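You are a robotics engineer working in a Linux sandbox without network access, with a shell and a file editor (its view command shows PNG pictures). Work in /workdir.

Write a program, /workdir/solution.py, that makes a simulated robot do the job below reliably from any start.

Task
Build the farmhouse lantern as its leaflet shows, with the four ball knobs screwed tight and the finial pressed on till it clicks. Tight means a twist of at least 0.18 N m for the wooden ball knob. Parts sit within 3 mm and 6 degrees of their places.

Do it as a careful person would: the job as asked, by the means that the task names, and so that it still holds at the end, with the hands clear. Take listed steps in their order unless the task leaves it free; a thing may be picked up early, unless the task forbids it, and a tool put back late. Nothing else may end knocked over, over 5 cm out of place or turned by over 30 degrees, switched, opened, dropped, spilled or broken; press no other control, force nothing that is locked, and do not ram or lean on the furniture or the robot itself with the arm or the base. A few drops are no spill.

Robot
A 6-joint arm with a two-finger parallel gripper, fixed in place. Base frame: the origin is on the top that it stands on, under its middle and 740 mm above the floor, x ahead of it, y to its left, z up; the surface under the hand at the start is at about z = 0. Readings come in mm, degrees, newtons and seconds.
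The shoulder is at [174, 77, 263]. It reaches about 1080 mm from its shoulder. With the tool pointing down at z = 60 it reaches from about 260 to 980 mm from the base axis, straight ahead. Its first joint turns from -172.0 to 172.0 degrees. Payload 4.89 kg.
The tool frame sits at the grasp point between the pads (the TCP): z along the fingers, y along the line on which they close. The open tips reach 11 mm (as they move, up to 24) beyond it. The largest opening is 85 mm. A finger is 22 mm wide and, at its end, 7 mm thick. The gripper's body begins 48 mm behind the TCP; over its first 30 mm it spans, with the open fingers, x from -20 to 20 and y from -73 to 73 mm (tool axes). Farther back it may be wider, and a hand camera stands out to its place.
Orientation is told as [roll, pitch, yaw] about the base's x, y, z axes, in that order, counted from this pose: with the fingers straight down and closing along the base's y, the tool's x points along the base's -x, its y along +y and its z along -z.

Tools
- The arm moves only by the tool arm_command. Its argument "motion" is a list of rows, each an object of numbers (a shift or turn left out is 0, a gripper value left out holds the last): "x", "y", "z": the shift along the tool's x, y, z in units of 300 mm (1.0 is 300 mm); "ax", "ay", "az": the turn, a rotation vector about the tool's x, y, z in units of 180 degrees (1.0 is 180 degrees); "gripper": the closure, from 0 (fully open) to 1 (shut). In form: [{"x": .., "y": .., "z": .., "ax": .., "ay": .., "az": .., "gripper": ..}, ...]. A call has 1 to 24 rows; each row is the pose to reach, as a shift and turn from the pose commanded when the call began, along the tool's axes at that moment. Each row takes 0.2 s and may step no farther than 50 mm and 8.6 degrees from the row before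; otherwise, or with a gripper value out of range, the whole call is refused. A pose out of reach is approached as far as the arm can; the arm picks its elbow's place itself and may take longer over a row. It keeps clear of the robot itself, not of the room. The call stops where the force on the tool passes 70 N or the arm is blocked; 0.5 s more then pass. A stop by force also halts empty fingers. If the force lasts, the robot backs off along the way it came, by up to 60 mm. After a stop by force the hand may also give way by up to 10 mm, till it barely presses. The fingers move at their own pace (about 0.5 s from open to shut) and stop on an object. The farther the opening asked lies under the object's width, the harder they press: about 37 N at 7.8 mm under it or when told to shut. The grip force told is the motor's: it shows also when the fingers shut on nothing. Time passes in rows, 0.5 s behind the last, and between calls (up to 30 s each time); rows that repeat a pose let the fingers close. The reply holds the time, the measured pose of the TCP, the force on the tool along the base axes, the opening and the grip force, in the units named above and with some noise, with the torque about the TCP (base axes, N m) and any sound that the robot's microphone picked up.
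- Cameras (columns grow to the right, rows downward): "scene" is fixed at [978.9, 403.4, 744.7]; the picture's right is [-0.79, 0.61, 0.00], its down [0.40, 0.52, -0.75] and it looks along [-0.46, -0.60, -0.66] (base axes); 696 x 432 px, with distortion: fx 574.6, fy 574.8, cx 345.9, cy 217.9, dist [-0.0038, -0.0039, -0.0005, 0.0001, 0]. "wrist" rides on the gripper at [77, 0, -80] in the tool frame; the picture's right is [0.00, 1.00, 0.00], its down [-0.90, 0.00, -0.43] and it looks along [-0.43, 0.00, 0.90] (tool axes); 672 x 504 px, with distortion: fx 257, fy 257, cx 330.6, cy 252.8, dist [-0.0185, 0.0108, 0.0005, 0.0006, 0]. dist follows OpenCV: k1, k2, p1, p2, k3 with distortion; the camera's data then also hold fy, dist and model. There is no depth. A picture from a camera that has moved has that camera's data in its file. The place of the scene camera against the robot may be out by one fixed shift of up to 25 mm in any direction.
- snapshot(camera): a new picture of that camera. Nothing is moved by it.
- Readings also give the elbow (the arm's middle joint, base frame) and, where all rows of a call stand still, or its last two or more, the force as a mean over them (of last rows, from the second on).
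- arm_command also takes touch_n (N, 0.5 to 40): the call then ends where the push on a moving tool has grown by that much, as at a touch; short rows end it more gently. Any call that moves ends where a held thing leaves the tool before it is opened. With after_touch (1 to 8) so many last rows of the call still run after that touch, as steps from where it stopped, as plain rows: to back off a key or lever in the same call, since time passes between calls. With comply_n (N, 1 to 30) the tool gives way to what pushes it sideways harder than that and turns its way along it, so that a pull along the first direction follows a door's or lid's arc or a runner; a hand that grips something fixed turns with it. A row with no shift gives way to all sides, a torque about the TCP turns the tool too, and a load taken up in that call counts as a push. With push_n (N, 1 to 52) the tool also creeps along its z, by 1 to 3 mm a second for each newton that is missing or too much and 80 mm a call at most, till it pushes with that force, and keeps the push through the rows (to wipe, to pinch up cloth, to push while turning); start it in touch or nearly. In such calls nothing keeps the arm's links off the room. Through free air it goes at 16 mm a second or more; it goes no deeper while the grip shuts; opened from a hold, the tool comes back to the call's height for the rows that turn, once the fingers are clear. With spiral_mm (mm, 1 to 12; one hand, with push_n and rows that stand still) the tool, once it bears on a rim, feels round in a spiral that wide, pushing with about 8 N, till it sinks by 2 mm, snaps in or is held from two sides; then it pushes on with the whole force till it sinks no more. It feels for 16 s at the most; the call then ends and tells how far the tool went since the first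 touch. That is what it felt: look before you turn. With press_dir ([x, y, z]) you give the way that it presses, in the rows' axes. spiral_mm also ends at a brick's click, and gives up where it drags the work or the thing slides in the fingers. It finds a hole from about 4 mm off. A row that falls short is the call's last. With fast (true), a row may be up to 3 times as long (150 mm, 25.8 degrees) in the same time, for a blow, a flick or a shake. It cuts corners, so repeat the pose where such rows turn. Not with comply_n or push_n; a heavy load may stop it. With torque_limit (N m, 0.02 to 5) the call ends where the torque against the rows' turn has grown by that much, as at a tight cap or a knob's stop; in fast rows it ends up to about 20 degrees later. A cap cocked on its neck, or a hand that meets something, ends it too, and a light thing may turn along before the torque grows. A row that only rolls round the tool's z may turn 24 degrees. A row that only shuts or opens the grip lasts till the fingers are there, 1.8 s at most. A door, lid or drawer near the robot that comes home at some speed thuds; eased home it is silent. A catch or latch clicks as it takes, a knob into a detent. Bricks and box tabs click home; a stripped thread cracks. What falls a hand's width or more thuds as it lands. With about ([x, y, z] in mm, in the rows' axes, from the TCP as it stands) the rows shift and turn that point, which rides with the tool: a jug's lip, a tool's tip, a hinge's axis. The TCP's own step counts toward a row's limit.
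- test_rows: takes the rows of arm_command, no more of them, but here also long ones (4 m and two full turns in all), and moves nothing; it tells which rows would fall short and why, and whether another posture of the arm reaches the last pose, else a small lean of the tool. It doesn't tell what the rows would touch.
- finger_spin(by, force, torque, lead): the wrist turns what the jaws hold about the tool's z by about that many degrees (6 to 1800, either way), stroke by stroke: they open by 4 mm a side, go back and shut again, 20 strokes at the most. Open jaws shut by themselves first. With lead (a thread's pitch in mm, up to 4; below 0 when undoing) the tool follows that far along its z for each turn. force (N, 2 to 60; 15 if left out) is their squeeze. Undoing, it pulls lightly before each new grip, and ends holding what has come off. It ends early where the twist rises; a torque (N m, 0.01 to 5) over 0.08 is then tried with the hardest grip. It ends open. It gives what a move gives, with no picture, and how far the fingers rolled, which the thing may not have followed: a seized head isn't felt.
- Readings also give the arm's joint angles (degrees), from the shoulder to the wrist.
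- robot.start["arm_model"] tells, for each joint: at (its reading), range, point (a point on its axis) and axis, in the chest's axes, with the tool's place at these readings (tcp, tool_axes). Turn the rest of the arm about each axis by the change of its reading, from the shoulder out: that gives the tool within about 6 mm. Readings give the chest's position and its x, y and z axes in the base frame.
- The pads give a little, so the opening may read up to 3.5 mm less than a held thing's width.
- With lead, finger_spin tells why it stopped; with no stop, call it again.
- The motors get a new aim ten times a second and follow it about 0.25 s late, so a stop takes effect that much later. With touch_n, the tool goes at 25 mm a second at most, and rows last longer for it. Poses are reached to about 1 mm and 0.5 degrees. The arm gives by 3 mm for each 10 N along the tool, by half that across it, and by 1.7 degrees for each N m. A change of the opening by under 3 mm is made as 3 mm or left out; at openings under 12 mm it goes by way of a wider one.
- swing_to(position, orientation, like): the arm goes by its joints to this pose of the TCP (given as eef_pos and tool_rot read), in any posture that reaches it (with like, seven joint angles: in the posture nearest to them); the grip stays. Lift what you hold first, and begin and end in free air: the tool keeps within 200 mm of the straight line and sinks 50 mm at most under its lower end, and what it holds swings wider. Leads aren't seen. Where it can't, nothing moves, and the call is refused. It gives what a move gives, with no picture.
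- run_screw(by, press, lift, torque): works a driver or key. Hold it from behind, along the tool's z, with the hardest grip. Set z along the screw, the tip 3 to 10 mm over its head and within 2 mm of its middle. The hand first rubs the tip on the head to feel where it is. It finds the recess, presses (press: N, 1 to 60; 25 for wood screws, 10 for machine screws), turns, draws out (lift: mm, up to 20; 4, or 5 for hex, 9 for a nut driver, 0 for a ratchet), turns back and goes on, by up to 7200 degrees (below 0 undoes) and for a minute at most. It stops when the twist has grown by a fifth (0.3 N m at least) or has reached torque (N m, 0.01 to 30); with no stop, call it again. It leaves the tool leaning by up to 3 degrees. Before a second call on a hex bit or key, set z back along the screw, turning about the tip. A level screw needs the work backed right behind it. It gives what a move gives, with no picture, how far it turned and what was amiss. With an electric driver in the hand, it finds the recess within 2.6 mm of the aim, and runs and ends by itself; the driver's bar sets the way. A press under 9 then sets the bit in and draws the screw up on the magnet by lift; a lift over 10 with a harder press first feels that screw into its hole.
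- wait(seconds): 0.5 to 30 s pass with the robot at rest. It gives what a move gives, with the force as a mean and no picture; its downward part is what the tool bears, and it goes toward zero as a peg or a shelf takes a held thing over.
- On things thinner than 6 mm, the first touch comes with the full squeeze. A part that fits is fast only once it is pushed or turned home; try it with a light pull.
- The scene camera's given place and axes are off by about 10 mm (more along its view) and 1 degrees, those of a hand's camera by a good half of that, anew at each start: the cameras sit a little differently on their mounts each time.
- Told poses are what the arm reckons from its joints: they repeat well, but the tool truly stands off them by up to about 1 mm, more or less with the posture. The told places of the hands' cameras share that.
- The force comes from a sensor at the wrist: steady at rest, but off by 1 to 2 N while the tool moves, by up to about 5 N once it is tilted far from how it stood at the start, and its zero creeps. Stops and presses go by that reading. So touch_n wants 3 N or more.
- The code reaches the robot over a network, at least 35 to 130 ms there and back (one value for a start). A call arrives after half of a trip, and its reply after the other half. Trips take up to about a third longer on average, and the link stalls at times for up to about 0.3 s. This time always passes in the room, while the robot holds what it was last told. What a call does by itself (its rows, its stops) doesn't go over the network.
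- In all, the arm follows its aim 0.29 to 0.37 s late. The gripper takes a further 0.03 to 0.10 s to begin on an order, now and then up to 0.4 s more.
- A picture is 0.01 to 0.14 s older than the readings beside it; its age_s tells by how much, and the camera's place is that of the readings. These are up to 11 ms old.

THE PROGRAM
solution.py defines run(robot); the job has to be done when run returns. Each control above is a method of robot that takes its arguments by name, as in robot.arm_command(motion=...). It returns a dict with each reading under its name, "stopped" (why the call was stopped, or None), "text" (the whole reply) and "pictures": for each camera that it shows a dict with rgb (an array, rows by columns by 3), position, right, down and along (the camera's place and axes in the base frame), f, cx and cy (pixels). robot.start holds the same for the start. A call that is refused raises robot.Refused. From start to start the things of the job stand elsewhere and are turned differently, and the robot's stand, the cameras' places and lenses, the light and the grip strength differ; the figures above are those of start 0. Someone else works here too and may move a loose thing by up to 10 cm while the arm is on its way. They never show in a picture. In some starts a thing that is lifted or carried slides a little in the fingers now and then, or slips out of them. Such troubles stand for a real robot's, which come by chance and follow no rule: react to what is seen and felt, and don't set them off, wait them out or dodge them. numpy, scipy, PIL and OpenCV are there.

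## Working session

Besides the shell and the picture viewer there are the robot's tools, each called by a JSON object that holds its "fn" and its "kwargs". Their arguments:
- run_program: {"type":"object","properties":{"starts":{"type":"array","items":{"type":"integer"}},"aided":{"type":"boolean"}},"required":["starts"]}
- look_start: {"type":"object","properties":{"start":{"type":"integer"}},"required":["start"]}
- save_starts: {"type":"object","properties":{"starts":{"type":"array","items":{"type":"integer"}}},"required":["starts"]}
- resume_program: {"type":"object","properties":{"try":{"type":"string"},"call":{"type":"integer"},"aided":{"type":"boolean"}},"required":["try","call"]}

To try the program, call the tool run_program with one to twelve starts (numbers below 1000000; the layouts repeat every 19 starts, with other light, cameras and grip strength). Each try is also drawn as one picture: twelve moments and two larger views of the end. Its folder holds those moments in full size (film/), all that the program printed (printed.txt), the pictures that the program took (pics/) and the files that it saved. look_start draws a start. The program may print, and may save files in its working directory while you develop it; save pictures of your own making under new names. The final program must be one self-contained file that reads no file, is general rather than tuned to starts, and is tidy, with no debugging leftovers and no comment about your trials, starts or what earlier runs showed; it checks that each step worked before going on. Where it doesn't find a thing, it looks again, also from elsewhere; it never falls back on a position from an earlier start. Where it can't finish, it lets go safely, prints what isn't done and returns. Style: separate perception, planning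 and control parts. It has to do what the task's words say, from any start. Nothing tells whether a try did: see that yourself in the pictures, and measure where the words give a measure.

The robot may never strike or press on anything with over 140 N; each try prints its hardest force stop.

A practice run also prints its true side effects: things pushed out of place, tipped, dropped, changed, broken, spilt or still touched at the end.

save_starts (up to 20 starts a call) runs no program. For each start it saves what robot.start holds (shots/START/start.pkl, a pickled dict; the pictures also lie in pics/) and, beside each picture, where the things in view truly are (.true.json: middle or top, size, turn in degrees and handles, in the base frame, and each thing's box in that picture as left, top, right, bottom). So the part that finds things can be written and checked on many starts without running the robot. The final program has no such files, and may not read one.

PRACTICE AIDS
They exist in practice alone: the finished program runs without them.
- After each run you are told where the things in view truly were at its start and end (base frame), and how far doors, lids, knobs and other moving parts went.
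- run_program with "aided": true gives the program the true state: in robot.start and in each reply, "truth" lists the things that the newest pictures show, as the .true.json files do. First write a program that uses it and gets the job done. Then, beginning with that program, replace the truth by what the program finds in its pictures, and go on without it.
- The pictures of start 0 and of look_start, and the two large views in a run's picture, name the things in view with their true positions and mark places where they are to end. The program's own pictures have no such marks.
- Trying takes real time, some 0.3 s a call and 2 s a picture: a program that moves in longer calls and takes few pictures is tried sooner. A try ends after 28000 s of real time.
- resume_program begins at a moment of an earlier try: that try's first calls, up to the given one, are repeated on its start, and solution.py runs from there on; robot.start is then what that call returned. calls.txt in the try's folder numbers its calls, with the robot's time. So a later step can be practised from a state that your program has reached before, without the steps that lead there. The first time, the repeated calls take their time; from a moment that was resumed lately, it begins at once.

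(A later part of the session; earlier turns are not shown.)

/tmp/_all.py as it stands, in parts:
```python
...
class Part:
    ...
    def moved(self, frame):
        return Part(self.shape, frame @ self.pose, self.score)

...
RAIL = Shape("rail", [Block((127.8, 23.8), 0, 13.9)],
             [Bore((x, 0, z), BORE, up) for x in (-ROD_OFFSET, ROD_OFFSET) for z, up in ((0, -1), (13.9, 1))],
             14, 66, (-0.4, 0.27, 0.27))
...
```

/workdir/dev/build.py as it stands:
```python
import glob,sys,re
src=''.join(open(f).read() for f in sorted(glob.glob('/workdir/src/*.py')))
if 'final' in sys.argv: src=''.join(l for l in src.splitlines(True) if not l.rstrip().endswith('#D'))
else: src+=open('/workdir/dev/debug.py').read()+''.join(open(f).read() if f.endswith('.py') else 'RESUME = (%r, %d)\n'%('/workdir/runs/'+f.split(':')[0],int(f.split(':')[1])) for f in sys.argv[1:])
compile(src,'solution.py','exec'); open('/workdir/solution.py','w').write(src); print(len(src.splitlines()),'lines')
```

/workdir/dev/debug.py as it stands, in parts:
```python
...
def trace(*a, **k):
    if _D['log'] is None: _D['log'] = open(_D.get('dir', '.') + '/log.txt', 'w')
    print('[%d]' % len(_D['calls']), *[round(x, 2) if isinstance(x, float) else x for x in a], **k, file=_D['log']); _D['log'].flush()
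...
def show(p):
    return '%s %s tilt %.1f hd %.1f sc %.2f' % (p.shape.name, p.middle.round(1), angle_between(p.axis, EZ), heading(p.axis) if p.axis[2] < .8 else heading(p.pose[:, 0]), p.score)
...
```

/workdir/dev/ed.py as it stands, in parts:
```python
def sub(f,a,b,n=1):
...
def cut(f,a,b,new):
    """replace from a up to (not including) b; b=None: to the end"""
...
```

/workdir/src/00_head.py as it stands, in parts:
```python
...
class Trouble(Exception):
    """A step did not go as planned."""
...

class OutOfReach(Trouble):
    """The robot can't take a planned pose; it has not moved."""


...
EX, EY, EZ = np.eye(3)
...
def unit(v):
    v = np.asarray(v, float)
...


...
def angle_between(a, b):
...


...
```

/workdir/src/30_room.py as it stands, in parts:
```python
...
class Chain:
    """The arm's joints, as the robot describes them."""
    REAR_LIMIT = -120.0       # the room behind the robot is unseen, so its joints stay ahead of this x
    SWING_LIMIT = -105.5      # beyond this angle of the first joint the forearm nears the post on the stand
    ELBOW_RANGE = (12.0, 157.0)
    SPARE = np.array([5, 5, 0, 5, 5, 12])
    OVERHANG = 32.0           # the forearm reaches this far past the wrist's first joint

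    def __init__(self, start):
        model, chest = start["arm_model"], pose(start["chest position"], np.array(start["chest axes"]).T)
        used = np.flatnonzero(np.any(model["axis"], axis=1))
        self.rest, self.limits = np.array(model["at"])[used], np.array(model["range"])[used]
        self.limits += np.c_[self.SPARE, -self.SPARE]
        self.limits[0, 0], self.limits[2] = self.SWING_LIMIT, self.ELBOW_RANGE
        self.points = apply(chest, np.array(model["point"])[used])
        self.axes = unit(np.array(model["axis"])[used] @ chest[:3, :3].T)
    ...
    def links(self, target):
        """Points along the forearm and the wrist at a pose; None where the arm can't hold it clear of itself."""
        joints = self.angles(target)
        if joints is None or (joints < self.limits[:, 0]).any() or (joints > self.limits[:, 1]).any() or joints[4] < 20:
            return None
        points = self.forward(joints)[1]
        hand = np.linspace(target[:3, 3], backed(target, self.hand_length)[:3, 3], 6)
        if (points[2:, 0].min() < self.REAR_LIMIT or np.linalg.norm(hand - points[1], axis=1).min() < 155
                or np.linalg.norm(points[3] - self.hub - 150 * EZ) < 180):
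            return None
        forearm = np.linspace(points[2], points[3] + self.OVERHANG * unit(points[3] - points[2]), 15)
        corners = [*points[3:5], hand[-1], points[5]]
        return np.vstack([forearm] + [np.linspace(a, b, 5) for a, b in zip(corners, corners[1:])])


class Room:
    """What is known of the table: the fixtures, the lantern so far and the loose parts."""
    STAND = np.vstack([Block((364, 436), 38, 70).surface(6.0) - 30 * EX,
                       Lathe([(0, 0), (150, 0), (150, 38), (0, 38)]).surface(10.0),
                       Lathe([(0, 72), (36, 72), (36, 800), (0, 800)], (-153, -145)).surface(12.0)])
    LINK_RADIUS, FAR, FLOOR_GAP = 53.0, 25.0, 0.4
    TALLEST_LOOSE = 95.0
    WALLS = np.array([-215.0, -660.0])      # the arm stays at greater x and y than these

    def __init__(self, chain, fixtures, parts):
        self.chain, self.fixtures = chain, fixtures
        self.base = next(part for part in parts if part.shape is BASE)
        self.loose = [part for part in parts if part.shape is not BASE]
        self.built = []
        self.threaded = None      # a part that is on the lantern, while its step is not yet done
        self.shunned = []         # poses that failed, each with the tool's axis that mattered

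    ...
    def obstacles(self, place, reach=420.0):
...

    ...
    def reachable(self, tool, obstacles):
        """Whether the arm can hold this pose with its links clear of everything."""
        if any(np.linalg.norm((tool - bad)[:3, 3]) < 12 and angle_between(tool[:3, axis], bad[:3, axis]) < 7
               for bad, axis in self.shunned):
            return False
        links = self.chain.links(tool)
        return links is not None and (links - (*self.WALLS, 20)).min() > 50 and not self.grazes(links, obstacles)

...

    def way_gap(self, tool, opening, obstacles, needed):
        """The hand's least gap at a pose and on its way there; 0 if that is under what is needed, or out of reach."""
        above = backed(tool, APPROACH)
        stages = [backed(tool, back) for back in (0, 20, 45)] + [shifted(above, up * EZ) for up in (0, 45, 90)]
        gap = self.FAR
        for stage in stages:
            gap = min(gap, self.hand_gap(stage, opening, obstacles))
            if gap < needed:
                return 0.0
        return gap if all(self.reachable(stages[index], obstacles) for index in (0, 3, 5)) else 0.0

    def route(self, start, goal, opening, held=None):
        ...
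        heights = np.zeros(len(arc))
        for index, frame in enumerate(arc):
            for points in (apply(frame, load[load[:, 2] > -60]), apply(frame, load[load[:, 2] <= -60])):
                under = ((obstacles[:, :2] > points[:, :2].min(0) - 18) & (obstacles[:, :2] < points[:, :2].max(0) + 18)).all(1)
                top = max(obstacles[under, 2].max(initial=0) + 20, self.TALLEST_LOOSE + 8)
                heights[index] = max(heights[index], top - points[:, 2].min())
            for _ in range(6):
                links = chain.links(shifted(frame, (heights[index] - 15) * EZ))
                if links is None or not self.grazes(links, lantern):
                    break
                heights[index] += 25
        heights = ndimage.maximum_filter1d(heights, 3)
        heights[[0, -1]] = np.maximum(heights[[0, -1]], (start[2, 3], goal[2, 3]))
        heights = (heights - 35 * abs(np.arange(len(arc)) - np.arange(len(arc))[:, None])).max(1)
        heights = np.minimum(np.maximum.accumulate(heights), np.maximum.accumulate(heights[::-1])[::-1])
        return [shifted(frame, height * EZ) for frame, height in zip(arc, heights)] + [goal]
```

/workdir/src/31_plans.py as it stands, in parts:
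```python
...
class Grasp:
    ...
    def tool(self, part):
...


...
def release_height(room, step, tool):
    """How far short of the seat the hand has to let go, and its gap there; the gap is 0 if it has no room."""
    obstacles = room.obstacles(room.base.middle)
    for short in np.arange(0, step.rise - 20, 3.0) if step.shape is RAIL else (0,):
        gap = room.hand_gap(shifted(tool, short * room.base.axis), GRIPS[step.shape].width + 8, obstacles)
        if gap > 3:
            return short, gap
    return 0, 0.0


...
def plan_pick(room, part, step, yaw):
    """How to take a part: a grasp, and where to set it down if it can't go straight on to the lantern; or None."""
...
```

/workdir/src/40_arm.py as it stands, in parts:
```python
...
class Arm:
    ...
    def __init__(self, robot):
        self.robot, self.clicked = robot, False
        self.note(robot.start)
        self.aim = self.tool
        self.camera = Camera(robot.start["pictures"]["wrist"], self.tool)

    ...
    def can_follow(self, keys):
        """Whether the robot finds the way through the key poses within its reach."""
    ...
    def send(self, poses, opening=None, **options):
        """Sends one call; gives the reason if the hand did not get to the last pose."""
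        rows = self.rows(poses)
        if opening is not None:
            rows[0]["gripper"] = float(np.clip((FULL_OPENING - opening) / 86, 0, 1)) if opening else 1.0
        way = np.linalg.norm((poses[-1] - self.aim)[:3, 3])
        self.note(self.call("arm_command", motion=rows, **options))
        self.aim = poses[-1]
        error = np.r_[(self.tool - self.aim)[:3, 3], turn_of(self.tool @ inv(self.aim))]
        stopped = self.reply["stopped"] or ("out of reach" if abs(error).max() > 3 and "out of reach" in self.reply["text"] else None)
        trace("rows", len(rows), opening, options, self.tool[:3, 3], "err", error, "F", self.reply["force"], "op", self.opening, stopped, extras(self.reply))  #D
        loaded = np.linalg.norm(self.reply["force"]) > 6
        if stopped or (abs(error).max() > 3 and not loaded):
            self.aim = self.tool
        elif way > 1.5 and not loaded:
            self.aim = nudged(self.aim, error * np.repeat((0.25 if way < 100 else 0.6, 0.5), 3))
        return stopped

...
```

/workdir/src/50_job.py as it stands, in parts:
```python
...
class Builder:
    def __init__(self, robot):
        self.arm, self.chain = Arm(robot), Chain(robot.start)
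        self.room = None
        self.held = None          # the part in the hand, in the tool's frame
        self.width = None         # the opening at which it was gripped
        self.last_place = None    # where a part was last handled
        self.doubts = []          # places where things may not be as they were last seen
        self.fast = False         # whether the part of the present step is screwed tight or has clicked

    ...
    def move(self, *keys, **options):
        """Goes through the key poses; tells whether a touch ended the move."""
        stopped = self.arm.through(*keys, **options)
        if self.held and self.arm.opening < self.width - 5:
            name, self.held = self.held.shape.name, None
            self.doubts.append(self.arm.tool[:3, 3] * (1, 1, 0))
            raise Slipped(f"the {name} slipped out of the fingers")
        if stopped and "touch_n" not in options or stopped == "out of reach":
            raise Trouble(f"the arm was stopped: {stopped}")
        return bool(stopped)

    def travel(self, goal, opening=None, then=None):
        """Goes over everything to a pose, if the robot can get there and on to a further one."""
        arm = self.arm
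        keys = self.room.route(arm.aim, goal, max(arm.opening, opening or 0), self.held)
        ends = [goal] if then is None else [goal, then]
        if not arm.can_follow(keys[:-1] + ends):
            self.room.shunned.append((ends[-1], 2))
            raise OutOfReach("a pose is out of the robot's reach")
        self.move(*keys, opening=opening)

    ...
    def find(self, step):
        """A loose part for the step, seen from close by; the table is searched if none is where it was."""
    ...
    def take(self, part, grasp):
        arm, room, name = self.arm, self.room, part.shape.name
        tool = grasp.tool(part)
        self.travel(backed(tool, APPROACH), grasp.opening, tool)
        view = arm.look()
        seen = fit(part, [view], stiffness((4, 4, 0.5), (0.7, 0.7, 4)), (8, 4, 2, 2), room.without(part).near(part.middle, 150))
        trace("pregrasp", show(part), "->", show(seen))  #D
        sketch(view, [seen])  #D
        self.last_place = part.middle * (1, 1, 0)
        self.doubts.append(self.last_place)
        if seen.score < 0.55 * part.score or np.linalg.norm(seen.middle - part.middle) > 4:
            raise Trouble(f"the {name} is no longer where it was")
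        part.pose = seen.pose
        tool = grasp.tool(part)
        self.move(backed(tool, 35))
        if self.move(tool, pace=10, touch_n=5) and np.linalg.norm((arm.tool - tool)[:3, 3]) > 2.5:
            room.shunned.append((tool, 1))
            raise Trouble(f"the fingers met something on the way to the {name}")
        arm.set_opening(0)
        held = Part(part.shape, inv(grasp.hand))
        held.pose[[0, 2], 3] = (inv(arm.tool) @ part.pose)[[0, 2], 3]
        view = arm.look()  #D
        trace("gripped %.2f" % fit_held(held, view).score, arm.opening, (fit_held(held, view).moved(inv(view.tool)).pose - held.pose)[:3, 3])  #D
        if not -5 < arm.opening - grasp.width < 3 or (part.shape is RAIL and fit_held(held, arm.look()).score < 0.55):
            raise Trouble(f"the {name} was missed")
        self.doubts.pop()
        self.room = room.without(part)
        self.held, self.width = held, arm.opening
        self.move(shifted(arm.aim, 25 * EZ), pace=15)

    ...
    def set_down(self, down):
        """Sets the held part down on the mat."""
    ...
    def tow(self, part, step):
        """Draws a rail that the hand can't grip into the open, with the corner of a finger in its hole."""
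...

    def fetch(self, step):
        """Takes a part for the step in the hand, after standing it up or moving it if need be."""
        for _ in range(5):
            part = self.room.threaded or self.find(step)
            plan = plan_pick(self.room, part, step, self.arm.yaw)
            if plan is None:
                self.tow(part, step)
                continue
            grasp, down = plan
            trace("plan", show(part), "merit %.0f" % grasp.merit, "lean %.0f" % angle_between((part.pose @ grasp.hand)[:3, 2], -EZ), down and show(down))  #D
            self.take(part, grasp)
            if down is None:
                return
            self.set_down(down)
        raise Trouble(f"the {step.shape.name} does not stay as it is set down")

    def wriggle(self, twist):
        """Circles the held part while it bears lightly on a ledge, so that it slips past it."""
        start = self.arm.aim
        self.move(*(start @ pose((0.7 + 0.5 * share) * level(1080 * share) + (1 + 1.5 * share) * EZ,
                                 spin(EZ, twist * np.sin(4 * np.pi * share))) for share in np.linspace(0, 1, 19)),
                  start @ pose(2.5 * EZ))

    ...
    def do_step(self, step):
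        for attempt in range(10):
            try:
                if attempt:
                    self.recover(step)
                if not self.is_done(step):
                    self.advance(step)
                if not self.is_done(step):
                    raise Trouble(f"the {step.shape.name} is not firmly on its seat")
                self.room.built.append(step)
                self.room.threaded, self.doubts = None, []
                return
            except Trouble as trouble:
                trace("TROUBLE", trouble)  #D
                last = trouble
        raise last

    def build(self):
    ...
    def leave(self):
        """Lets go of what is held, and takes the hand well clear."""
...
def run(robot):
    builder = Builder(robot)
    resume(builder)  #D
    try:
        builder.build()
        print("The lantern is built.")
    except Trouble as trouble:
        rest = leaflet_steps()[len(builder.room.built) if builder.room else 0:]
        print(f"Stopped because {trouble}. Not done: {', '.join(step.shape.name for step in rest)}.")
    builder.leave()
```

```bash
cd /workdir && cat > /tmp/e.py <<'EOF'
exec(open('/workdir/dev/ed.py').read())
R,P,J,A,H='30_room.py','31_plans.py','50_job.py','40_arm.py','00_head.py'
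sub(R,'''    OVERHANG = 32.0           # the forearm reaches this far past the wrist's first joint
''','''    THIN, THICK = 53.0, 70.0  # radii that hold the links and the wrist's first housing, with a margin
''')
sub(R,'"""Points along the forearm and the wrist at a pose; None where the arm can\'t hold it clear of itself."""',
 '"""Balls (x, y, z, radius) that hold the forearm and the wrist at a pose; None if the arm would meet itself."""')
cut(R,'        forearm = np.linspace(points[2]','class Room:','''        elbow, first, second, flange = points[2:]
        spans = [(elbow, first + 32 * unit(first - elbow), self.THIN, 15),
                 (first + 25 * unit(first - second), second + 10 * unit(second - first), self.THICK, 8),
                 (second, hand[-1], self.THIN, 5), (hand[-1], flange, self.THIN, 5)]
        return np.vstack([np.linspace((*a, radius), (*b, radius), count) for a, b, radius, count in spans])


def grazes(balls, obstacles):
    high = obstacles[obstacles[:, 2] > (balls[:, 2] - balls[:, 3]).min()]
    return bool(len(high)) and (cKDTree(high, balanced_tree=False).query(balls[:, :3])[0] < balls[:, 3]).any()


''')
sub(R,'LINK_RADIUS, FAR, FLOOR_GAP = 53.0, 25.0, 0.4','FAR, FLOOR_GAP = 25.0, 0.4')
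sub(R,"# poses that failed, each with the tool's axis that mattered","# poses that failed, each with the tool's axes that mattered")
cut(R,'        if any(np.linalg.norm((tool - bad)','    def way_gap','''        if any(np.linalg.norm((tool - bad)[:3, 3]) < 12 and all(angle_between(tool[:3, k], bad[:3, k]) < 7 for k in axes)
               for bad, axes in self.shunned):
            return False
        links = self.chain.links(tool)
        return links is not None and (links[:, :3] - (*self.WALLS, 20)).min() > 50 and not grazes(links, obstacles)

''')
sub(R,'not self.grazes(links, lantern)','not grazes(links, lantern)')
sub(P,'if gap > 3:\n            return short, gap','if gap > (3 if step.shape is RAIL else 1):\n            return short, gap')
sub(H,'''class OutOfReach(Trouble):
    """The robot can't take a planned pose; it has not moved."""''','''class Blocked(Trouble):
    """The arm did not get to its goal."""


class OutOfReach(Trouble):
    """The robot can't take a planned pose; it has not moved."""''')
sub(A,'''        stopped = self.reply["stopped"] or ("out of reach" if abs(error).max() > 3 and "out of reach" in self.reply["text"] else None)
''','''        text = self.reply["text"]
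        self.hindered = "leant on" in text or (abs(error).max() > 3 and "out of reach" in text)
        stopped = self.reply["stopped"] or ("it was hindered" if self.hindered else None)
''')
sub(A,'''        self.robot, self.clicked = robot, False
''','''        self.robot = robot
        self.clicked = False      # whether a click was heard
        self.hindered = False     # whether a link met something in the last move, or its reach ran out
''')
sub(J,'''        if stopped and "touch_n" not in options or stopped == "out of reach":
            raise Trouble(f"the arm was stopped: {stopped}")''','''        if stopped and "touch_n" not in options or self.arm.hindered:
            raise Blocked(f"the arm was stopped: {stopped}")''')
sub(J,'''        if not arm.can_follow(keys[:-1] + ends):
            self.room.shunned.append((ends[-1], 2))
            raise OutOfReach''','''        self.goal = ends[-1]
        if not arm.can_follow(keys[:-1] + ends):
            self.room.shunned.append((self.goal, (0, 2)))
            raise OutOfReach''')
sub(J,'''        self.doubts = []          # places''','''        self.goal = None          # the pose for which the hand last set out
        self.doubts = []          # places''')
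sub(J,'room.shunned.append((tool, 1))','room.shunned.append((tool, (1,)))')
cut(J,'    def fetch(self, step):','    def wriggle','''    def pick(self, part, step):
        """Takes the part in the hand in the best way that the robot can reach; gives the plan, or None."""
        for _ in range(25):
            plan = plan_pick(self.room, part, step, self.arm.yaw)
            with contextlib.suppress(OutOfReach):
                if plan:
                    trace("plan", show(part), "merit %.0f" % plan[0].merit, "lean %.0f" % angle_between((part.pose @ plan[0].hand)[:3, 2], -EZ), plan[1] and show(plan[1]))  #D
                    self.take(part, plan[0])
                return plan
        return None

    def fetch(self, step):
        """Takes a part for the step in the hand, after standing it up or moving it if need be."""
        for _ in range(5):
            part = self.room.threaded or self.find(step)
            plan = self.pick(part, step)
            if plan is None:
                self.tow(part, step)
            elif plan[1] is None:
                return
            else:
                self.set_down(plan[1])
        raise Trouble(f"the {step.shape.name} does not stay as it is set down")

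''')
sub(J,'''                trace("TROUBLE", trouble)  #D
''','''                trace("TROUBLE", trouble)  #D
                if isinstance(trouble, Blocked) and self.goal is not None:
                    self.room.shunned.append((self.goal, (0, 2)))
''')
sub(J,'''    builder.leave()''','''    finally:
        builder.leave()''')
EOF
python /tmp/e.py && grep -n "links\|shunned" src/*.py dev/debug.py | cut -c1-170 && time dev/all.sh dev/t8.py | cut -c1-330 | sed 's/cu14 ca14 //; s/ra14\/84 ra14\/84 ra14\/69 ra14\/69/../; s/sp14 sp14 sp14/../'
```

```text
src/30_room.py:20:    THIN, THICK = 53.0, 70.0  # radii that hold the links and the wrist's first housing, with a margin
src/30_room.py:63:    def links(self, target):
src/30_room.py:100:        self.shunned = []         # poses that failed, each with the tool's axes that mattered
src/30_room.py:148:        """Whether the arm can hold this pose with its links clear of everything."""
src/30_room.py:150:               for bad, axes in self.shunned):
src/30_room.py:152:        links = self.chain.links(tool)
src/30_room.py:153:        return links is not None and (links[:, :3] - (*self.WALLS, 20)).min() > 50 and not grazes(links, obstacles)
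src/30_room.py:194:                links = chain.links(shifted(frame, (heights[index] - 15) * EZ))
src/30_room.py:195:                if links is None or not grazes(links, lantern):
src/50_job.py:52:            self.room.shunned.append((self.goal, (0, 2)))
src/50_job.py:193:            room.shunned.append((tool, (1,)))
src/50_job.py:444:                    self.room.shunned.append((self.goal, (0, 2)))
dev/debug.py:34:    pickle.dump((len(b.room.built), _flat(b.room.base), [_flat(p) for p in b.room.loose], b.arm.aim, b.last_place, b.arm.camera.mount, b.room.shunned), op
dev/debug.py:37:    n, base, loose, aim, last, mount, shunned = pickle.load(open(d + '/ck%03d.pkl' % call, 'rb'))
dev/debug.py:39:    b.room = Room(b.chain, fx, [_part(*p) for p in [base] + loose]); b.room.built = leaflet_steps()[:n]; b.arm.aim, b.last_place, b.room.shunned = aim, la
0 44s .. .. sp14 ra10 ra3 ra14 ra>0(2,l12)14 ro14 kn14 kn14 kn14 kn>0(10,l11)14 fi>90(21,l0)>0(18,l40)14
1 30s .. .. sp14 ra14 ra14 ra1 ra10 ro10 kn14 kn14 kn14 kn14 fi>0(18,l40)14
2 40s .. .. sp14 ra14 ra14 ra10 ra>0(-1,l0)14 ro>0(6,l23)14 kn14 kn14 kn14 kn14 fi>90(21,l0)>0(16,l35)14
3 31s .. .. sp14 ra14 ra10 ra7 ra>0(-10,l24)14 ro10 kn14 kn14 kn14 kn14 fi>90(18,l0)>0(18,l40)14
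4 31s .. .. sp14 ra14 ra14 ra10 ra0 ro14 kn14 kn14 kn14 kn14 fi>0(17,l34)14
5 37s .. .. sp14 ra14 ra14 ra10 ra>0(6,l29)14 ro>0(-2,l42)14 kn14 kn14 kn14 kn14 fi>0(17,l38)14
6 20s .. .. sp14 ra14 ra14 ra14 ra14 ro14 kn14 kn14 kn14 kn14 fi>90(14,l0)>0(17,l40)14
7 40s .. .. sp14 ra14 ra8 ra10 ra4 ro>0(6,l23)14 kn14 kn14 kn14 kn>0(10,l11)14 fi>0(17,l38)14
8 38s .. .. sp14 ra14 ra14 ra-3 ra>0(6,l23)14 ro>0(6,l23)14 kn14 kn14 kn14 kn14 fi>0(18,l44)14
9 34s .. .. sp14 ra12 ra14 ra10 ra10 ro>0(2,l29)14 kn14 kn14 kn14 kn14 fi>90(21,l0)>0(17,l40)14
10 28s cu13 ca14 .. .. sp14 ra14 ra13 ra10 ra10 ro>0(6,l23)14 kn14 kn14 kn14 kn14 fi>90(21,l0)>0(16,l35)14
11 66s .. .. sp>90(16,l20)>0(19,l40)14 ra14 ra14 ra>0(6,l20)14 raTOW([179.41 -69.3   42.44] [86.6 50.   0. ] rail [232.1 -59.4   7. ] tilt 0.0 hd 54.6 sc 0.00 10s)>0(-2,l48)14 ro>0(6,l23)14 kn14 kn14 kn14 kn>90(20,l0)>0(19,l35)14 fi>90(20,l0)>0(17,l40)14
12 27s .. .. sp14 ra14 ra13 ra10 ra7 ro>0(6,l23)14 kn14 kn14 kn>0(19,l45)14 kn>0(18,l45)14 fi>0(16,l40)14
13 37s .. .. sp14 ra14 ra14 ra10 ra7 ro10 kn14 kn14 kn14 kn>0(10,l11)14 fi>90(21,l0)>0(18,l45)14
14 62s .. .. sp>0(10,l11)14 ra14 ra14 ra-1 ra>0(3,l23)14 ro>0(-2,l47)14 kn14 kn14 kn14 kn14 fi>90(20,l0)>0(18,l45)14
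15 33s ra14/84 ra12/84 ra14/69 ra14/69 .. sp>0(10,l11)14 ra14 ra12 ra>0(1,l16)14 ra>45(14,l0)14 ro10 kn14 kn14 kn14 knNONE fi>0(17,l35)14
16 28s .. .. sp14 ra14 ra13 ra6 ra>46(7,l14)14 ro10 kn14 kn14 kn14 kn>89(17,l0)>0(18,l34)14 fi>90(21,l0)>0(16,l35)14
17 28s .. .. sp14 ra14 ra14 ra14 ra14 ro10 kn14 kn14 kn14 kn>0(10,l11)14 fi>90(20,l0)>0(17,l40)14
18 33s .. .. sp14 ra14 ra14 ra10 ra>0(1,l18)14 ro10 kn14 kn14 kn14 kn14 fi>90(20,l0)>0(18,l45)14
real	5m44.434s
user	11m6.433s
sys	0m14.084s
```

```bash
cd /workdir && python dev/build.py && python -c "import solution" && cat > dev/tr.sh <<'EOF'
#!/bin/bash
for d in runs/$1_*; do echo "== ${d:5} $(grep -c 'leant' $d/log.txt) leant, $(grep -c 'fall short' $d/log.txt) short; $(tail -n 3 $d/printed.txt | head -3 | tr '\n' ' ' | cut -c1-100)"; grep -E "TROUBLE|nudge|\] tow |=====|Traceback" $d/log.txt | awk '/=====/{s=$3" "$4; next} {print "  "s": "$0}' | cut -c1-${2:-130}; done
EOF
chmod +x dev/tr.sh
```

```text
2135 lines
```

{"fn": "run_program", "kwargs": {"starts": [38,39,40,41,43,44,49,50,55,51,52,54]}}

```text
start 38: the program ran to its end; ended at 1632 s after 633 calls; force stops 0; side effects: none; picture: runs/023_start38/film.png
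truly, at the start (base frame, mm): slate lantern base middle [478.0, -76.0, 94.0], turned 58.0 degrees; candle cup middle [508.0, -412.0, 20.0], turned 176.0 degrees; flameless candle middle [516.0, -325.0, 51.0], turned 79.0 degrees; lantern rail middle [272.0, -157.0, 16.0], turned -178.0 degrees; lantern rail middle [653.0, -97.0, 14.0], turned 131.0 degrees; lantern rail middle [272.0, -214.0, 16.0], turned -179.0 degrees; lantern rail middle [796.0, -130.0, 16.0], turned -34.0 degrees; white spindle middle [297.0, -357.0, 49.0], turned -62.0 degrees; white spindle middle [675.0, -453.0, 49.0], turned -10.0 degrees; white spindle middle [225.0, -419.0, 49.0], turned 126.0 degrees; white spindle middle [571.0, -433.0, 49.0], turned -51.0 degrees; lantern rail middle [284.0, -258.0, 16.0], turned 175.0 degrees; lantern rail middle [642.0, -270.0, 16.0], turned 176.0 degrees; lantern rail middle [77.0, -277.0, 16.0], turned -153.0 degrees; lantern rail middle [642.0, -327.0, 16.0], turned 175.0 degrees; lantern roof middle [106.0, -432.0, 37.0], turned 109.0 degrees
truly, at the end (base frame, mm): slate lantern base middle [476.0, -74.0, 94.0], turned 58.0 degrees; candle cup middle [476.0, -76.0, 38.0], turned 174.0 degrees; flameless candle middle [476.0, -73.0, 81.0], turned 107.0 degrees; lantern rail middle [449.0, -113.0, 144.0], turned 148.0 degrees; lantern rail middle [434.0, -49.0, 32.0], turned 58.0 degrees; lantern rail middle [433.0, -43.0, 154.0], turned -122.0 degrees; lantern rail middle [502.0, -33.0, 46.0], turned -33.0 degrees; white spindle middle [492.0, -142.0, 98.0], turned -12.0 degrees; white spindle middle [461.0, -5.0, 91.0], turned 124.0 degrees; white spindle middle [545.0, -58.0, 94.0], turned -53.0 degrees; lantern rail middle [503.0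, -29.0, 139.0], turned 148.0 degrees; lantern rail middle [518.0, -103.0, 35.0], turned -122.0 degrees; lantern rail middle [518.0, -96.0, 157.0], turned -122.0 degrees; lantern rail middle [450.0, -118.0, 50.0], turned -33.0 degrees; lantern roof middle [476.0, -68.0, 190.0], turned 148.0 degrees; wooden ball knob middle [460.0, 0.0, 182.0], turned -14.0 degrees
The lantern is built.

start 39: the program ran to its end; ended at 1547 s after 642 calls; force stops 0; side effects: none; picture: runs/023_start39/film.png
truly, at the start (base frame, mm): slate lantern base middle [430.0, -255.0, 98.0], turned -180.0 degrees; candle cup middle [558.0, -431.0, 20.0], turned -153.0 degrees; flameless candle middle [389.0, -440.0, 51.0], turned 45.0 degrees; lantern rail middle [245.0, -170.0, 16.0], turned -178.0 degrees; lantern rail middle [763.0, -121.0, 15.0], turned 81.0 degrees; lantern rail middle [269.0, -212.0, 16.0], turned -3.0 degrees; lantern rail middle [612.0, -167.0, 16.0], turned 160.0 degrees; white spindle middle [278.0, -455.0, 49.0], turned -44.0 degrees; white spindle middle [692.0, -414.0, 49.0], turned -123.0 degrees; white spindle middle [186.0, -452.0, 49.0], turned 64.0 degrees; white spindle middle [469.0, -360.0, 49.0], turned 29.0 degrees; lantern rail middle [245.0, -284.0, 16.0], turned -180.0 degrees; lantern rail middle [615.0, -284.0, 16.0], turned 176.0 degrees; lantern rail middle [245.0, -341.0, 16.0], turned 179.0 degrees; lantern rail middle [615.0, -341.0, 16.0], turned 175.0 degrees; lantern roof middle [64.0, -365.0, 37.0], turned 53.0 degrees
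truly, at the end (base frame, mm): slate lantern base middle [429.0, -255.0, 98.0], turned -180.0 degrees; candle cup middle [430.0, -255.0, 42.0], turned -153.0 degrees; flameless candle middle [430.0, -255.0, 85.0], turned 45.0 degrees; lantern rail middle [429.0, -304.0, 160.0], turned 180.0 degrees; lantern rail middle [479.0, -255.0, 146.0], turned 90.0 degrees; lantern rail middle [429.0, -205.0, 160.0], turned 0.0 degrees; lantern rail middle [480.0, -255.0, 52.0], turned 90.0 degrees; white spindle middle [378.0, -205.0, 99.0], turned -44.0 degrees; white spindle middle [479.0, -304.0, 99.0], turned 64.0 degrees; white spindle middle [480.0, -204.0, 99.0], turned 29.0 degrees; lantern rail middle [429.0, -305.0, 38.0], turned 180.0 degrees; lantern rail middle [430.0, -205.0, 38.0], turned -180.0 degrees; lantern rail middle [380.0, -256.0, 52.0], turned 90.0 degrees; lantern rail middle [379.0, -255.0, 146.0], turned 91.0 degrees; lantern roof middle [429.0, -254.0, 195.0], turned 90.0 degrees; wooden ball knob middle [479.0, -205.0, 190.0], turned -10.0 degrees
The lantern is built.

start 40: the simulator could not run this start; take another

start 41: the program ran to its end; ended at 1664 s after 684 calls; force stops 0; side effects: none; picture: runs/023_start41/film.png
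truly, at the start (base frame, mm): slate lantern base middle [456.0, -186.0, 98.0], turned -93.0 degrees; candle cup middle [495.0, -402.0, 20.0], turned -73.0 degrees; flameless candle middle [384.0, -410.0, 51.0], turned -180.0 degrees; lantern rail middle [274.0, -113.0, 7.0], turned -4.0 degrees; lantern rail middle [613.0, -228.0, 16.0], turned -93.0 degrees; lantern rail middle [263.0, -195.0, 16.0], turned -143.0 degrees; lantern rail middle [602.0, -34.0, 7.0], turned 176.0 degrees; white spindle middle [319.0, -417.0, 49.0], turned 8.0 degrees; white spindle middle [603.0, -395.0, 49.0], turned 69.0 degrees; white spindle middle [137.0, -299.0, 49.0], turned 129.0 degrees; white spindle middle [632.0, -461.0, 49.0], turned -17.0 degrees; lantern rail middle [244.0, -284.0, 16.0], turned -180.0 degrees; lantern rail middle [418.0, -316.0, 16.0], turned 11.0 degrees; lantern rail middle [244.0, -341.0, 16.0], turned 179.0 degrees; lantern rail middle [689.0, -374.0, 16.0], turned -85.0 degrees; lantern roof middle [52.0, -421.0, 37.0], turned -157.0 degrees
truly, at the end (base frame, mm): slate lantern base middle [456.0, -184.0, 98.0], turned -93.0 degrees; candle cup middle [456.0, -184.0, 42.0], turned -76.0 degrees; flameless candle middle [456.0, -185.0, 85.0], turned -169.0 degrees; lantern rail middle [505.0, -187.0, 160.0], turned 86.0 degrees; lantern rail middle [406.0, -180.0, 38.0], turned -94.0 degrees; lantern rail middle [459.0, -134.0, 146.0], turned 176.0 degrees; lantern rail middle [452.0, -234.0, 52.0], turned 176.0 degrees; white spindle middle [409.0, -131.0, 99.0], turned 7.0 degrees; white spindle middle [508.0, -138.0, 99.0], turned 125.0 degrees; white spindle middle [502.0, -237.0, 99.0], turned -20.0 degrees; lantern rail middle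 [505.0, -187.0, 38.0], turned -93.0 degrees; lantern rail middle [459.0, -134.0, 52.0], turned 176.0 degrees; lantern rail middle [453.0, -234.0, 146.0], turned -4.0 degrees; lantern roof middle [455.0, -184.0, 195.0], turned 177.0 degrees; wooden ball knob middle [409.0, -131.0, 190.0], turned -155.0 degrees; wooden ball knob middle [403.0, -231.0, 190.0], turned 172.0 degrees
The lantern is built.

start 43: the program ran to its end; ended at 1635 s after 674 calls; force stops 0; side effects: none; picture: runs/023_start43/film.png
truly, at the start (base frame, mm): slate lantern base middle [429.0, -255.0, 98.0], turned -180.0 degrees; candle cup middle [685.0, -431.0, 20.0], turned -88.0 degrees; flameless candle middle [406.0, -425.0, 51.0], turned 149.0 degrees; lantern rail middle [261.0, -116.0, 13.0], turned 18.0 degrees; lantern rail middle [592.0, -51.0, 7.0], turned -85.0 degrees; lantern rail middle [244.0, -227.0, 16.0], turned -179.0 degrees; lantern rail middle [711.0, -48.0, 7.0], turned 36.0 degrees; white spindle middle [290.0, -401.0, 49.0], turned 5.0 degrees; white spindle middle [527.0, -401.0, 49.0], turned 164.0 degrees; white spindle middle [225.0, -330.0, 49.0], turned -55.0 degrees; white spindle middle [588.0, -459.0, 49.0], turned 86.0 degrees; lantern rail middle [244.0, -284.0, 16.0], turned -180.0 degrees; lantern rail middle [614.0, -283.0, 16.0], turned 176.0 degrees; lantern rail middle [169.0, -388.0, 16.0], turned -87.0 degrees; lantern rail middle [614.0, -340.0, 16.0], turned 175.0 degrees; lantern roof middle [-13.0, -360.0, 36.0], turned 113.0 degrees
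truly, at the end (base frame, mm): slate lantern base middle [429.0, -255.0, 98.0], turned -180.0 degrees; candle cup middle [429.0, -255.0, 42.0], turned -88.0 degrees; flameless candle middle [430.0, -256.0, 85.0], turned 119.0 degrees; lantern rail middle [429.0, -304.0, 160.0], turned 0.0 degrees; lantern rail middle [379.0, -255.0, 52.0], turned -89.0 degrees; lantern rail middle [429.0, -205.0, 160.0], turned -180.0 degrees; lantern rail middle [479.0, -255.0, 52.0], turned 90.0 degrees; white spindle middle [378.0, -205.0, 99.0], turned 165.0 degrees; white spindle middle [479.0, -205.0, 99.0], turned -55.0 degrees; white spindle middle [479.0, -305.0, 99.0], turned 86.0 degrees; lantern rail middle [379.0, -255.0, 146.0], turned -90.0 degrees; lantern rail middle [429.0, -205.0, 38.0], turned -179.0 degrees; lantern rail middle [479.0, -255.0, 146.0], turned -90.0 degrees; lantern rail middle [430.0, -305.0, 38.0], turned -180.0 degrees; lantern roof middle [430.0, -254.0, 195.0], turned 90.0 degrees; wooden ball knob middle [479.0, -205.0, 190.0], turned 156.0 degrees
The lantern is built.

start 44: the program ran to its end; ended at 1589 s after 613 calls; force stops 0; side effects: none; picture: runs/023_start44/film.png
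truly, at the start (base frame, mm): slate lantern base middle [495.0, -128.0, 96.0], turned -9.0 degrees; candle cup middle [525.0, -410.0, 20.0], turned 180.0 degrees; flameless candle middle [440.0, -452.0, 51.0], turned 83.0 degrees; lantern rail middle [357.0, -133.0, 16.0], turned -84.0 degrees; lantern rail middle [665.0, -170.0, 16.0], turned 178.0 degrees; lantern rail middle [295.0, -227.0, 16.0], turned -179.0 degrees; lantern rail middle [686.0, -71.0, 7.0], turned -4.0 degrees; white spindle middle [439.0, -372.0, 49.0], turned 178.0 degrees; white spindle middle [741.0, -437.0, 49.0], turned 56.0 degrees; white spindle middle [262.0, -464.0, 49.0], turned -71.0 degrees; white spindle middle [608.0, -408.0, 49.0], turned 88.0 degrees; lantern rail middle [295.0, -284.0, 16.0], turned 180.0 degrees; lantern rail middle [623.0, -263.0, 16.0], turned -168.0 degrees; lantern rail middle [309.0, -372.0, 16.0], turned -88.0 degrees; lantern rail middle [665.0, -341.0, 16.0], turned 175.0 degrees; lantern roof middle [110.0, -385.0, 37.0], turned 87.0 degrees
truly, at the end (base frame, mm): slate lantern base middle [495.0, -120.0, 95.0], turned -9.0 degrees; candle cup middle [495.0, -124.0, 40.0], turned -159.0 degrees; flameless candle middle [495.0, -119.0, 82.0], turned 89.0 degrees; lantern rail middle [445.0, -116.0, 35.0], turned -99.0 degrees; lantern rail middle [544.0, -132.0, 36.0], turned -99.0 degrees; lantern rail middle [487.0, -164.0, 147.0], turned 171.0 degrees; lantern rail middle [502.0, -75.0, 45.0], turned -9.0 degrees; white spindle middle [453.0, -63.0, 91.0], turned -176.0 degrees; white spindle middle [552.0, -78.0, 93.0], turned 62.0 degrees; white spindle middle [537.0, -176.0, 101.0], turned -65.0 degrees; lantern rail middle [544.0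, -121.0, 158.0], turned -99.0 degrees; lantern rail middle [487.0, -172.0, 54.0], turned 171.0 degrees; lantern rail middle [502.0, -66.0, 139.0], turned 171.0 degrees; lantern roof middle [495.0, -112.0, 192.0], turned 81.0 degrees; wooden ball knob middle [537.0, -168.0, 192.0], turned 104.0 degrees; wooden ball knob middle [453.0, -55.0, 182.0], turned -144.0 degrees
The lantern is built.

start 49: the program ran to its end; ended at 2335 s after 992 calls; force stops 0; side effects: none; picture: runs/023_start49/film.png
truly, at the start (base frame, mm): slate lantern base middle [381.0, -251.0, 98.0], turned -179.0 degrees; candle cup middle [454.0, -445.0, 20.0], turned 95.0 degrees; flameless candle middle [318.0, -421.0, 51.0], turned 137.0 degrees; lantern rail middle [269.0, -83.0, 12.0], turned 128.0 degrees; lantern rail middle [543.0, -177.0, 16.0], turned 24.0 degrees; lantern rail middle [174.0, -118.0, 15.0], turned -91.0 degrees; lantern rail middle [723.0, -139.0, 16.0], turned -107.0 degrees; white spindle middle [449.0, -360.0, 49.0], turned 165.0 degrees; white spindle middle [393.0, -402.0, 49.0], turned -76.0 degrees; white spindle middle [100.0, -515.0, 12.0], turned -1.0 degrees; white spindle middle [584.0, -412.0, 49.0], turned -179.0 degrees; lantern rail middle [197.0, -283.0, 16.0], turned -179.0 degrees; lantern rail middle [567.0, -277.0, 16.0], turned 177.0 degrees; lantern rail middle [198.0, -464.0, 16.0], turned -179.0 degrees; lantern rail middle [568.0, -334.0, 16.0], turned 176.0 degrees; lantern roof middle [44.0, -330.0, 37.0], turned -178.0 degrees
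truly, at the end (base frame, mm): slate lantern base middle [379.0, -249.0, 98.0], turned -179.0 degrees; candle cup middle [379.0, -250.0, 42.0], turned 95.0 degrees; flameless candle middle [379.0, -250.0, 85.0], turned 152.0 degrees; lantern rail middle [378.0, -200.0, 160.0], turned -179.0 degrees; lantern rail middle [329.0, -250.0, 52.0], turned 90.0 degrees; lantern rail middle [379.0, -299.0, 160.0], turned -180.0 degrees; lantern rail middle [429.0, -249.0, 52.0], turned -90.0 degrees; white spindle middle [429.0, -199.0, 99.0], turned 165.0 degrees; white spindle middle [328.0, -200.0, 99.0], turned -75.0 degrees; white spindle middle [429.0, -299.0, 99.0], turned -41.0 degrees; lantern rail middle [379.0, -300.0, 38.0], turned -180.0 degrees; lantern rail middle [378.0, -200.0, 38.0], turned -179.0 degrees; lantern rail middle [429.0, -249.0, 146.0], turned -89.0 degrees; lantern rail middle [329.0, -250.0, 146.0], turned 91.0 degrees; lantern roof middle [379.0, -249.0, 195.0], turned -180.0 degrees; wooden ball knob middle [428.0, -199.0, 190.0], turned -112.0 degrees
The lantern is built.

start 50: the simulator could not run this start; take another

start 55: the program ran to its end; ended at 1760 s after 730 calls; force stops 0; side effects: none; picture: runs/023_start55/film.png
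truly, at the start (base frame, mm): slate lantern base middle [484.0, -142.0, 97.0], turned 113.0 degrees; candle cup middle [502.0, -443.0, 20.0], turned -180.0 degrees; flameless candle middle [433.0, -320.0, 51.0], turned -91.0 degrees; lantern rail middle [294.0, -170.0, 16.0], turned -178.0 degrees; lantern rail middle [658.0, -2.0, 7.0], turned 39.0 degrees; lantern rail middle [294.0, -227.0, 16.0], turned -179.0 degrees; lantern rail middle [664.0, -226.0, 16.0], turned 177.0 degrees; white spindle middle [488.0, -282.0, 49.0], turned 141.0 degrees; white spindle middle [550.0, -301.0, 49.0], turned 46.0 degrees; white spindle middle [213.0, -458.0, 49.0], turned 8.0 degrees; white spindle middle [684.0, -442.0, 49.0], turned -89.0 degrees; lantern rail middle [294.0, -284.0, 16.0], turned -180.0 degrees; lantern rail middle [664.0, -283.0, 16.0], turned 176.0 degrees; lantern rail middle [305.0, -429.0, 16.0], turned 29.0 degrees; lantern rail middle [664.0, -340.0, 16.0], turned 175.0 degrees; lantern roof middle [69.0, -342.0, 37.0], turned -165.0 degrees
truly, at the end (base frame, mm): slate lantern base middle [486.0, -138.0, 96.0], turned 112.0 degrees; candle cup middle [486.0, -140.0, 41.0], turned -173.0 degrees; flameless candle middle [486.0, -137.0, 84.0], turned -115.0 degrees; lantern rail middle [504.0, -181.0, 161.0], turned -158.0 degrees; lantern rail middle [439.0, -158.0, 52.0], turned 112.0 degrees; lantern rail middle [467.0, -94.0, 34.0], turned -158.0 degrees; white spindle middle [514.0, -73.0, 94.0], turned 132.0 degrees; white spindle middle [457.0, -202.0, 101.0], turned 8.0 degrees; white spindle middle [551.0, -166.0, 99.0], turned -84.0 degrees; lantern rail middle [532.0, -121.0, 50.0], turned 112.0 degrees; lantern rail middle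 [505.0, -187.0, 39.0], turned -158.0 degrees; lantern rail middle [467.0, -89.0, 156.0], turned 22.0 degrees; lantern rail middle [532.0, -117.0, 143.0], turned 111.0 degrees; lantern roof middle [485.0, -132.0, 193.0], turned -159.0 degrees; wooden ball knob middle [458.0, -198.0, 192.0], turned 116.0 degrees; wooden ball knob middle [514.0, -68.0, 185.0], turned -66.0 degrees
The lantern is built.

start 51: the program ran to its end; ended at 1597 s after 613 calls; force stops 0; side effects: none; picture: runs/023_start51/film.png
truly, at the start (base frame, mm): slate lantern base middle [445.0, -187.0, 98.0], turned 11.0 degrees; candle cup middle [495.0, -419.0, 20.0], turned 5.0 degrees; flameless candle middle [403.0, -384.0, 51.0], turned 22.0 degrees; lantern rail middle [245.0, -170.0, 16.0], turned -178.0 degrees; lantern rail middle [615.0, -170.0, 16.0], turned 178.0 degrees; lantern rail middle [245.0, -227.0, 16.0], turned -179.0 degrees; lantern rail middle [615.0, -227.0, 16.0], turned 177.0 degrees; white spindle middle [333.0, -395.0, 49.0], turned -125.0 degrees; white spindle middle [562.0, -441.0, 49.0], turned 35.0 degrees; white spindle middle [198.0, -442.0, 49.0], turned 103.0 degrees; white spindle middle [506.0, -327.0, 49.0], turned 99.0 degrees; lantern rail middle [245.0, -284.0, 16.0], turned -180.0 degrees; lantern rail middle [615.0, -284.0, 16.0], turned 176.0 degrees; lantern rail middle [245.0, -341.0, 16.0], turned 179.0 degrees; lantern rail middle [615.0, -341.0, 16.0], turned 175.0 degrees; lantern roof middle [50.0, -415.0, 37.0], turned 76.0 degrees
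truly, at the end (base frame, mm): slate lantern base middle [445.0, -187.0, 98.0], turned 10.0 degrees; candle cup middle [444.0, -187.0, 42.0], turned 0.0 degrees; flameless candle middle [444.0, -188.0, 85.0], turned 17.0 degrees; lantern rail middle [453.0, -236.0, 160.0], turned -170.0 degrees; lantern rail middle [453.0, -237.0, 38.0], turned -170.0 degrees; lantern rail middle [436.0, -138.0, 160.0], turned -170.0 degrees; lantern rail middle [494.0, -178.0, 146.0], turned 101.0 degrees; white spindle middle [386.0, -147.0, 99.0], turned -130.0 degrees; white spindle middle [502.0, -227.0, 99.0], turned 30.0 degrees; white spindle middle [404.0, -245.0, 99.0], turned 98.0 degrees; white spindle middle [485.0, -129.0, 99.0], turned 94.0 degrees; lantern rail middle [395.0, -196.0, 52.0], turned 100.0 degrees; lantern rail middle [435.0, -138.0, 38.0], turned -170.0 degrees; lantern rail middle [395.0, -196.0, 146.0], turned 100.0 degrees; lantern rail middle [494.0, -179.0, 52.0], turned 100.0 degrees; lantern roof middle [444.0, -187.0, 195.0], turned 100.0 degrees
The lantern is built.

start 52: the program ran to its end; ended at 2206 s after 966 calls; force stops 0; side effects: none; picture: runs/023_start52/film.png
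truly, at the start (base frame, mm): slate lantern base middle [368.0, -249.0, 98.0], turned 73.0 degrees; candle cup middle [453.0, -391.0, 20.0], turned -93.0 degrees; flameless candle middle [335.0, -410.0, 51.0], turned 180.0 degrees; lantern rail middle [219.0, -136.0, 16.0], turned -87.0 degrees; lantern rail middle [565.0, -170.0, 16.0], turned 178.0 degrees; lantern rail middle [195.0, -227.0, 16.0], turned -179.0 degrees; lantern rail middle [565.0, -227.0, 16.0], turned 177.0 degrees; white spindle middle [245.0, -457.0, 49.0], turned 22.0 degrees; white spindle middle [514.0, -463.0, 49.0], turned 69.0 degrees; white spindle middle [104.0, -269.0, 49.0], turned -179.0 degrees; white spindle middle [565.0, -463.0, 49.0], turned 81.0 degrees; lantern rail middle [195.0, -284.0, 16.0], turned 180.0 degrees; lantern rail middle [565.0, -284.0, 16.0], turned 176.0 degrees; lantern rail middle [195.0, -341.0, 16.0], turned 179.0 degrees; lantern rail middle [563.0, -361.0, 16.0], turned -18.0 degrees; lantern roof middle [-45.0, -379.0, 37.0], turned 123.0 degrees
truly, at the end (base frame, mm): slate lantern base middle [367.0, -250.0, 98.0], turned 71.0 degrees; candle cup middle [367.0, -250.0, 42.0], turned -95.0 degrees; flameless candle middle [367.0, -251.0, 85.0], turned 175.0 degrees; lantern rail middle [414.0, -266.0, 160.0], turned -109.0 degrees; lantern rail middle [350.0, -297.0, 146.0], turned 161.0 degrees; lantern rail middle [319.0, -234.0, 160.0], turned -109.0 degrees; lantern rail middle [350.0, -297.0, 52.0], turned 161.0 degrees; white spindle middle [336.0, -186.0, 99.0], turned 17.0 degrees; white spindle middle [430.0, -219.0, 99.0], turned 178.0 degrees; white spindle middle [397.0, -314.0, 99.0], turned 77.0 degrees; lantern rail middle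 [320.0, -234.0, 38.0], turned -109.0 degrees; lantern rail middle [414.0, -266.0, 38.0], turned -109.0 degrees; lantern rail middle [383.0, -203.0, 52.0], turned 161.0 degrees; lantern rail middle [383.0, -203.0, 146.0], turned -19.0 degrees; lantern roof middle [367.0, -250.0, 195.0], turned 161.0 degrees; wooden ball knob middle [398.0, -313.0, 190.0], turned -158.0 degrees
Stopped because the finial is no longer where it was. Not done: finial.

start 54: the program ran to its end; ended at 1721 s after 695 calls; force stops 0; side effects: none; picture: runs/023_start54/film.png
truly, at the start (base frame, mm): slate lantern base middle [430.0, -255.0, 98.0], turned 180.0 degrees; candle cup middle [475.0, -410.0, 20.0], turned 180.0 degrees; flameless candle middle [358.0, -448.0, 51.0], turned 2.0 degrees; lantern rail middle [245.0, -170.0, 16.0], turned -178.0 degrees; lantern rail middle [576.0, -160.0, 16.0], turned 141.0 degrees; lantern rail middle [291.0, -115.0, 12.0], turned 179.0 degrees; lantern rail middle [758.0, -114.0, 14.0], turned -88.0 degrees; white spindle middle [346.0, -379.0, 49.0], turned 36.0 degrees; white spindle middle [587.0, -427.0, 49.0], turned 139.0 degrees; white spindle middle [247.0, -426.0, 49.0], turned 68.0 degrees; white spindle middle [416.0, -444.0, 49.0], turned -12.0 degrees; lantern rail middle [245.0, -284.0, 16.0], turned 180.0 degrees; lantern rail middle [615.0, -284.0, 16.0], turned 176.0 degrees; lantern rail middle [245.0, -341.0, 16.0], turned 179.0 degrees; lantern rail middle [615.0, -341.0, 16.0], turned 175.0 degrees; lantern roof middle [60.0, -396.0, 37.0], turned 164.0 degrees
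truly, at the end (base frame, mm): slate lantern base middle [428.0, -256.0, 98.0], turned 180.0 degrees; candle cup middle [429.0, -256.0, 42.0], turned 179.0 degrees; flameless candle middle [429.0, -257.0, 85.0], turned 16.0 degrees; lantern rail middle [428.0, -206.0, 160.0], turned 180.0 degrees; lantern rail middle [479.0, -256.0, 52.0], turned 90.0 degrees; lantern rail middle [428.0, -306.0, 160.0], turned 180.0 degrees; lantern rail middle [478.0, -256.0, 146.0], turned -91.0 degrees; white spindle middle [378.0, -205.0, 99.0], turned 36.0 degrees; white spindle middle [478.0, -306.0, 99.0], turned 138.0 degrees; white spindle middle [478.0, -206.0, 99.0], turned 68.0 degrees; lantern rail middle [428.0, -305.0, 38.0], turned 180.0 degrees; lantern rail middle [428.0, -206.0, 38.0], turned 180.0 degrees; lantern rail middle [379.0, -256.0, 52.0], turned 89.0 degrees; lantern rail middle [379.0, -255.0, 146.0], turned 90.0 degrees; lantern roof middle [429.0, -256.0, 195.0], turned 180.0 degrees; wooden ball knob middle [478.0, -206.0, 190.0], turned 156.0 degrees
The lantern is built.
```

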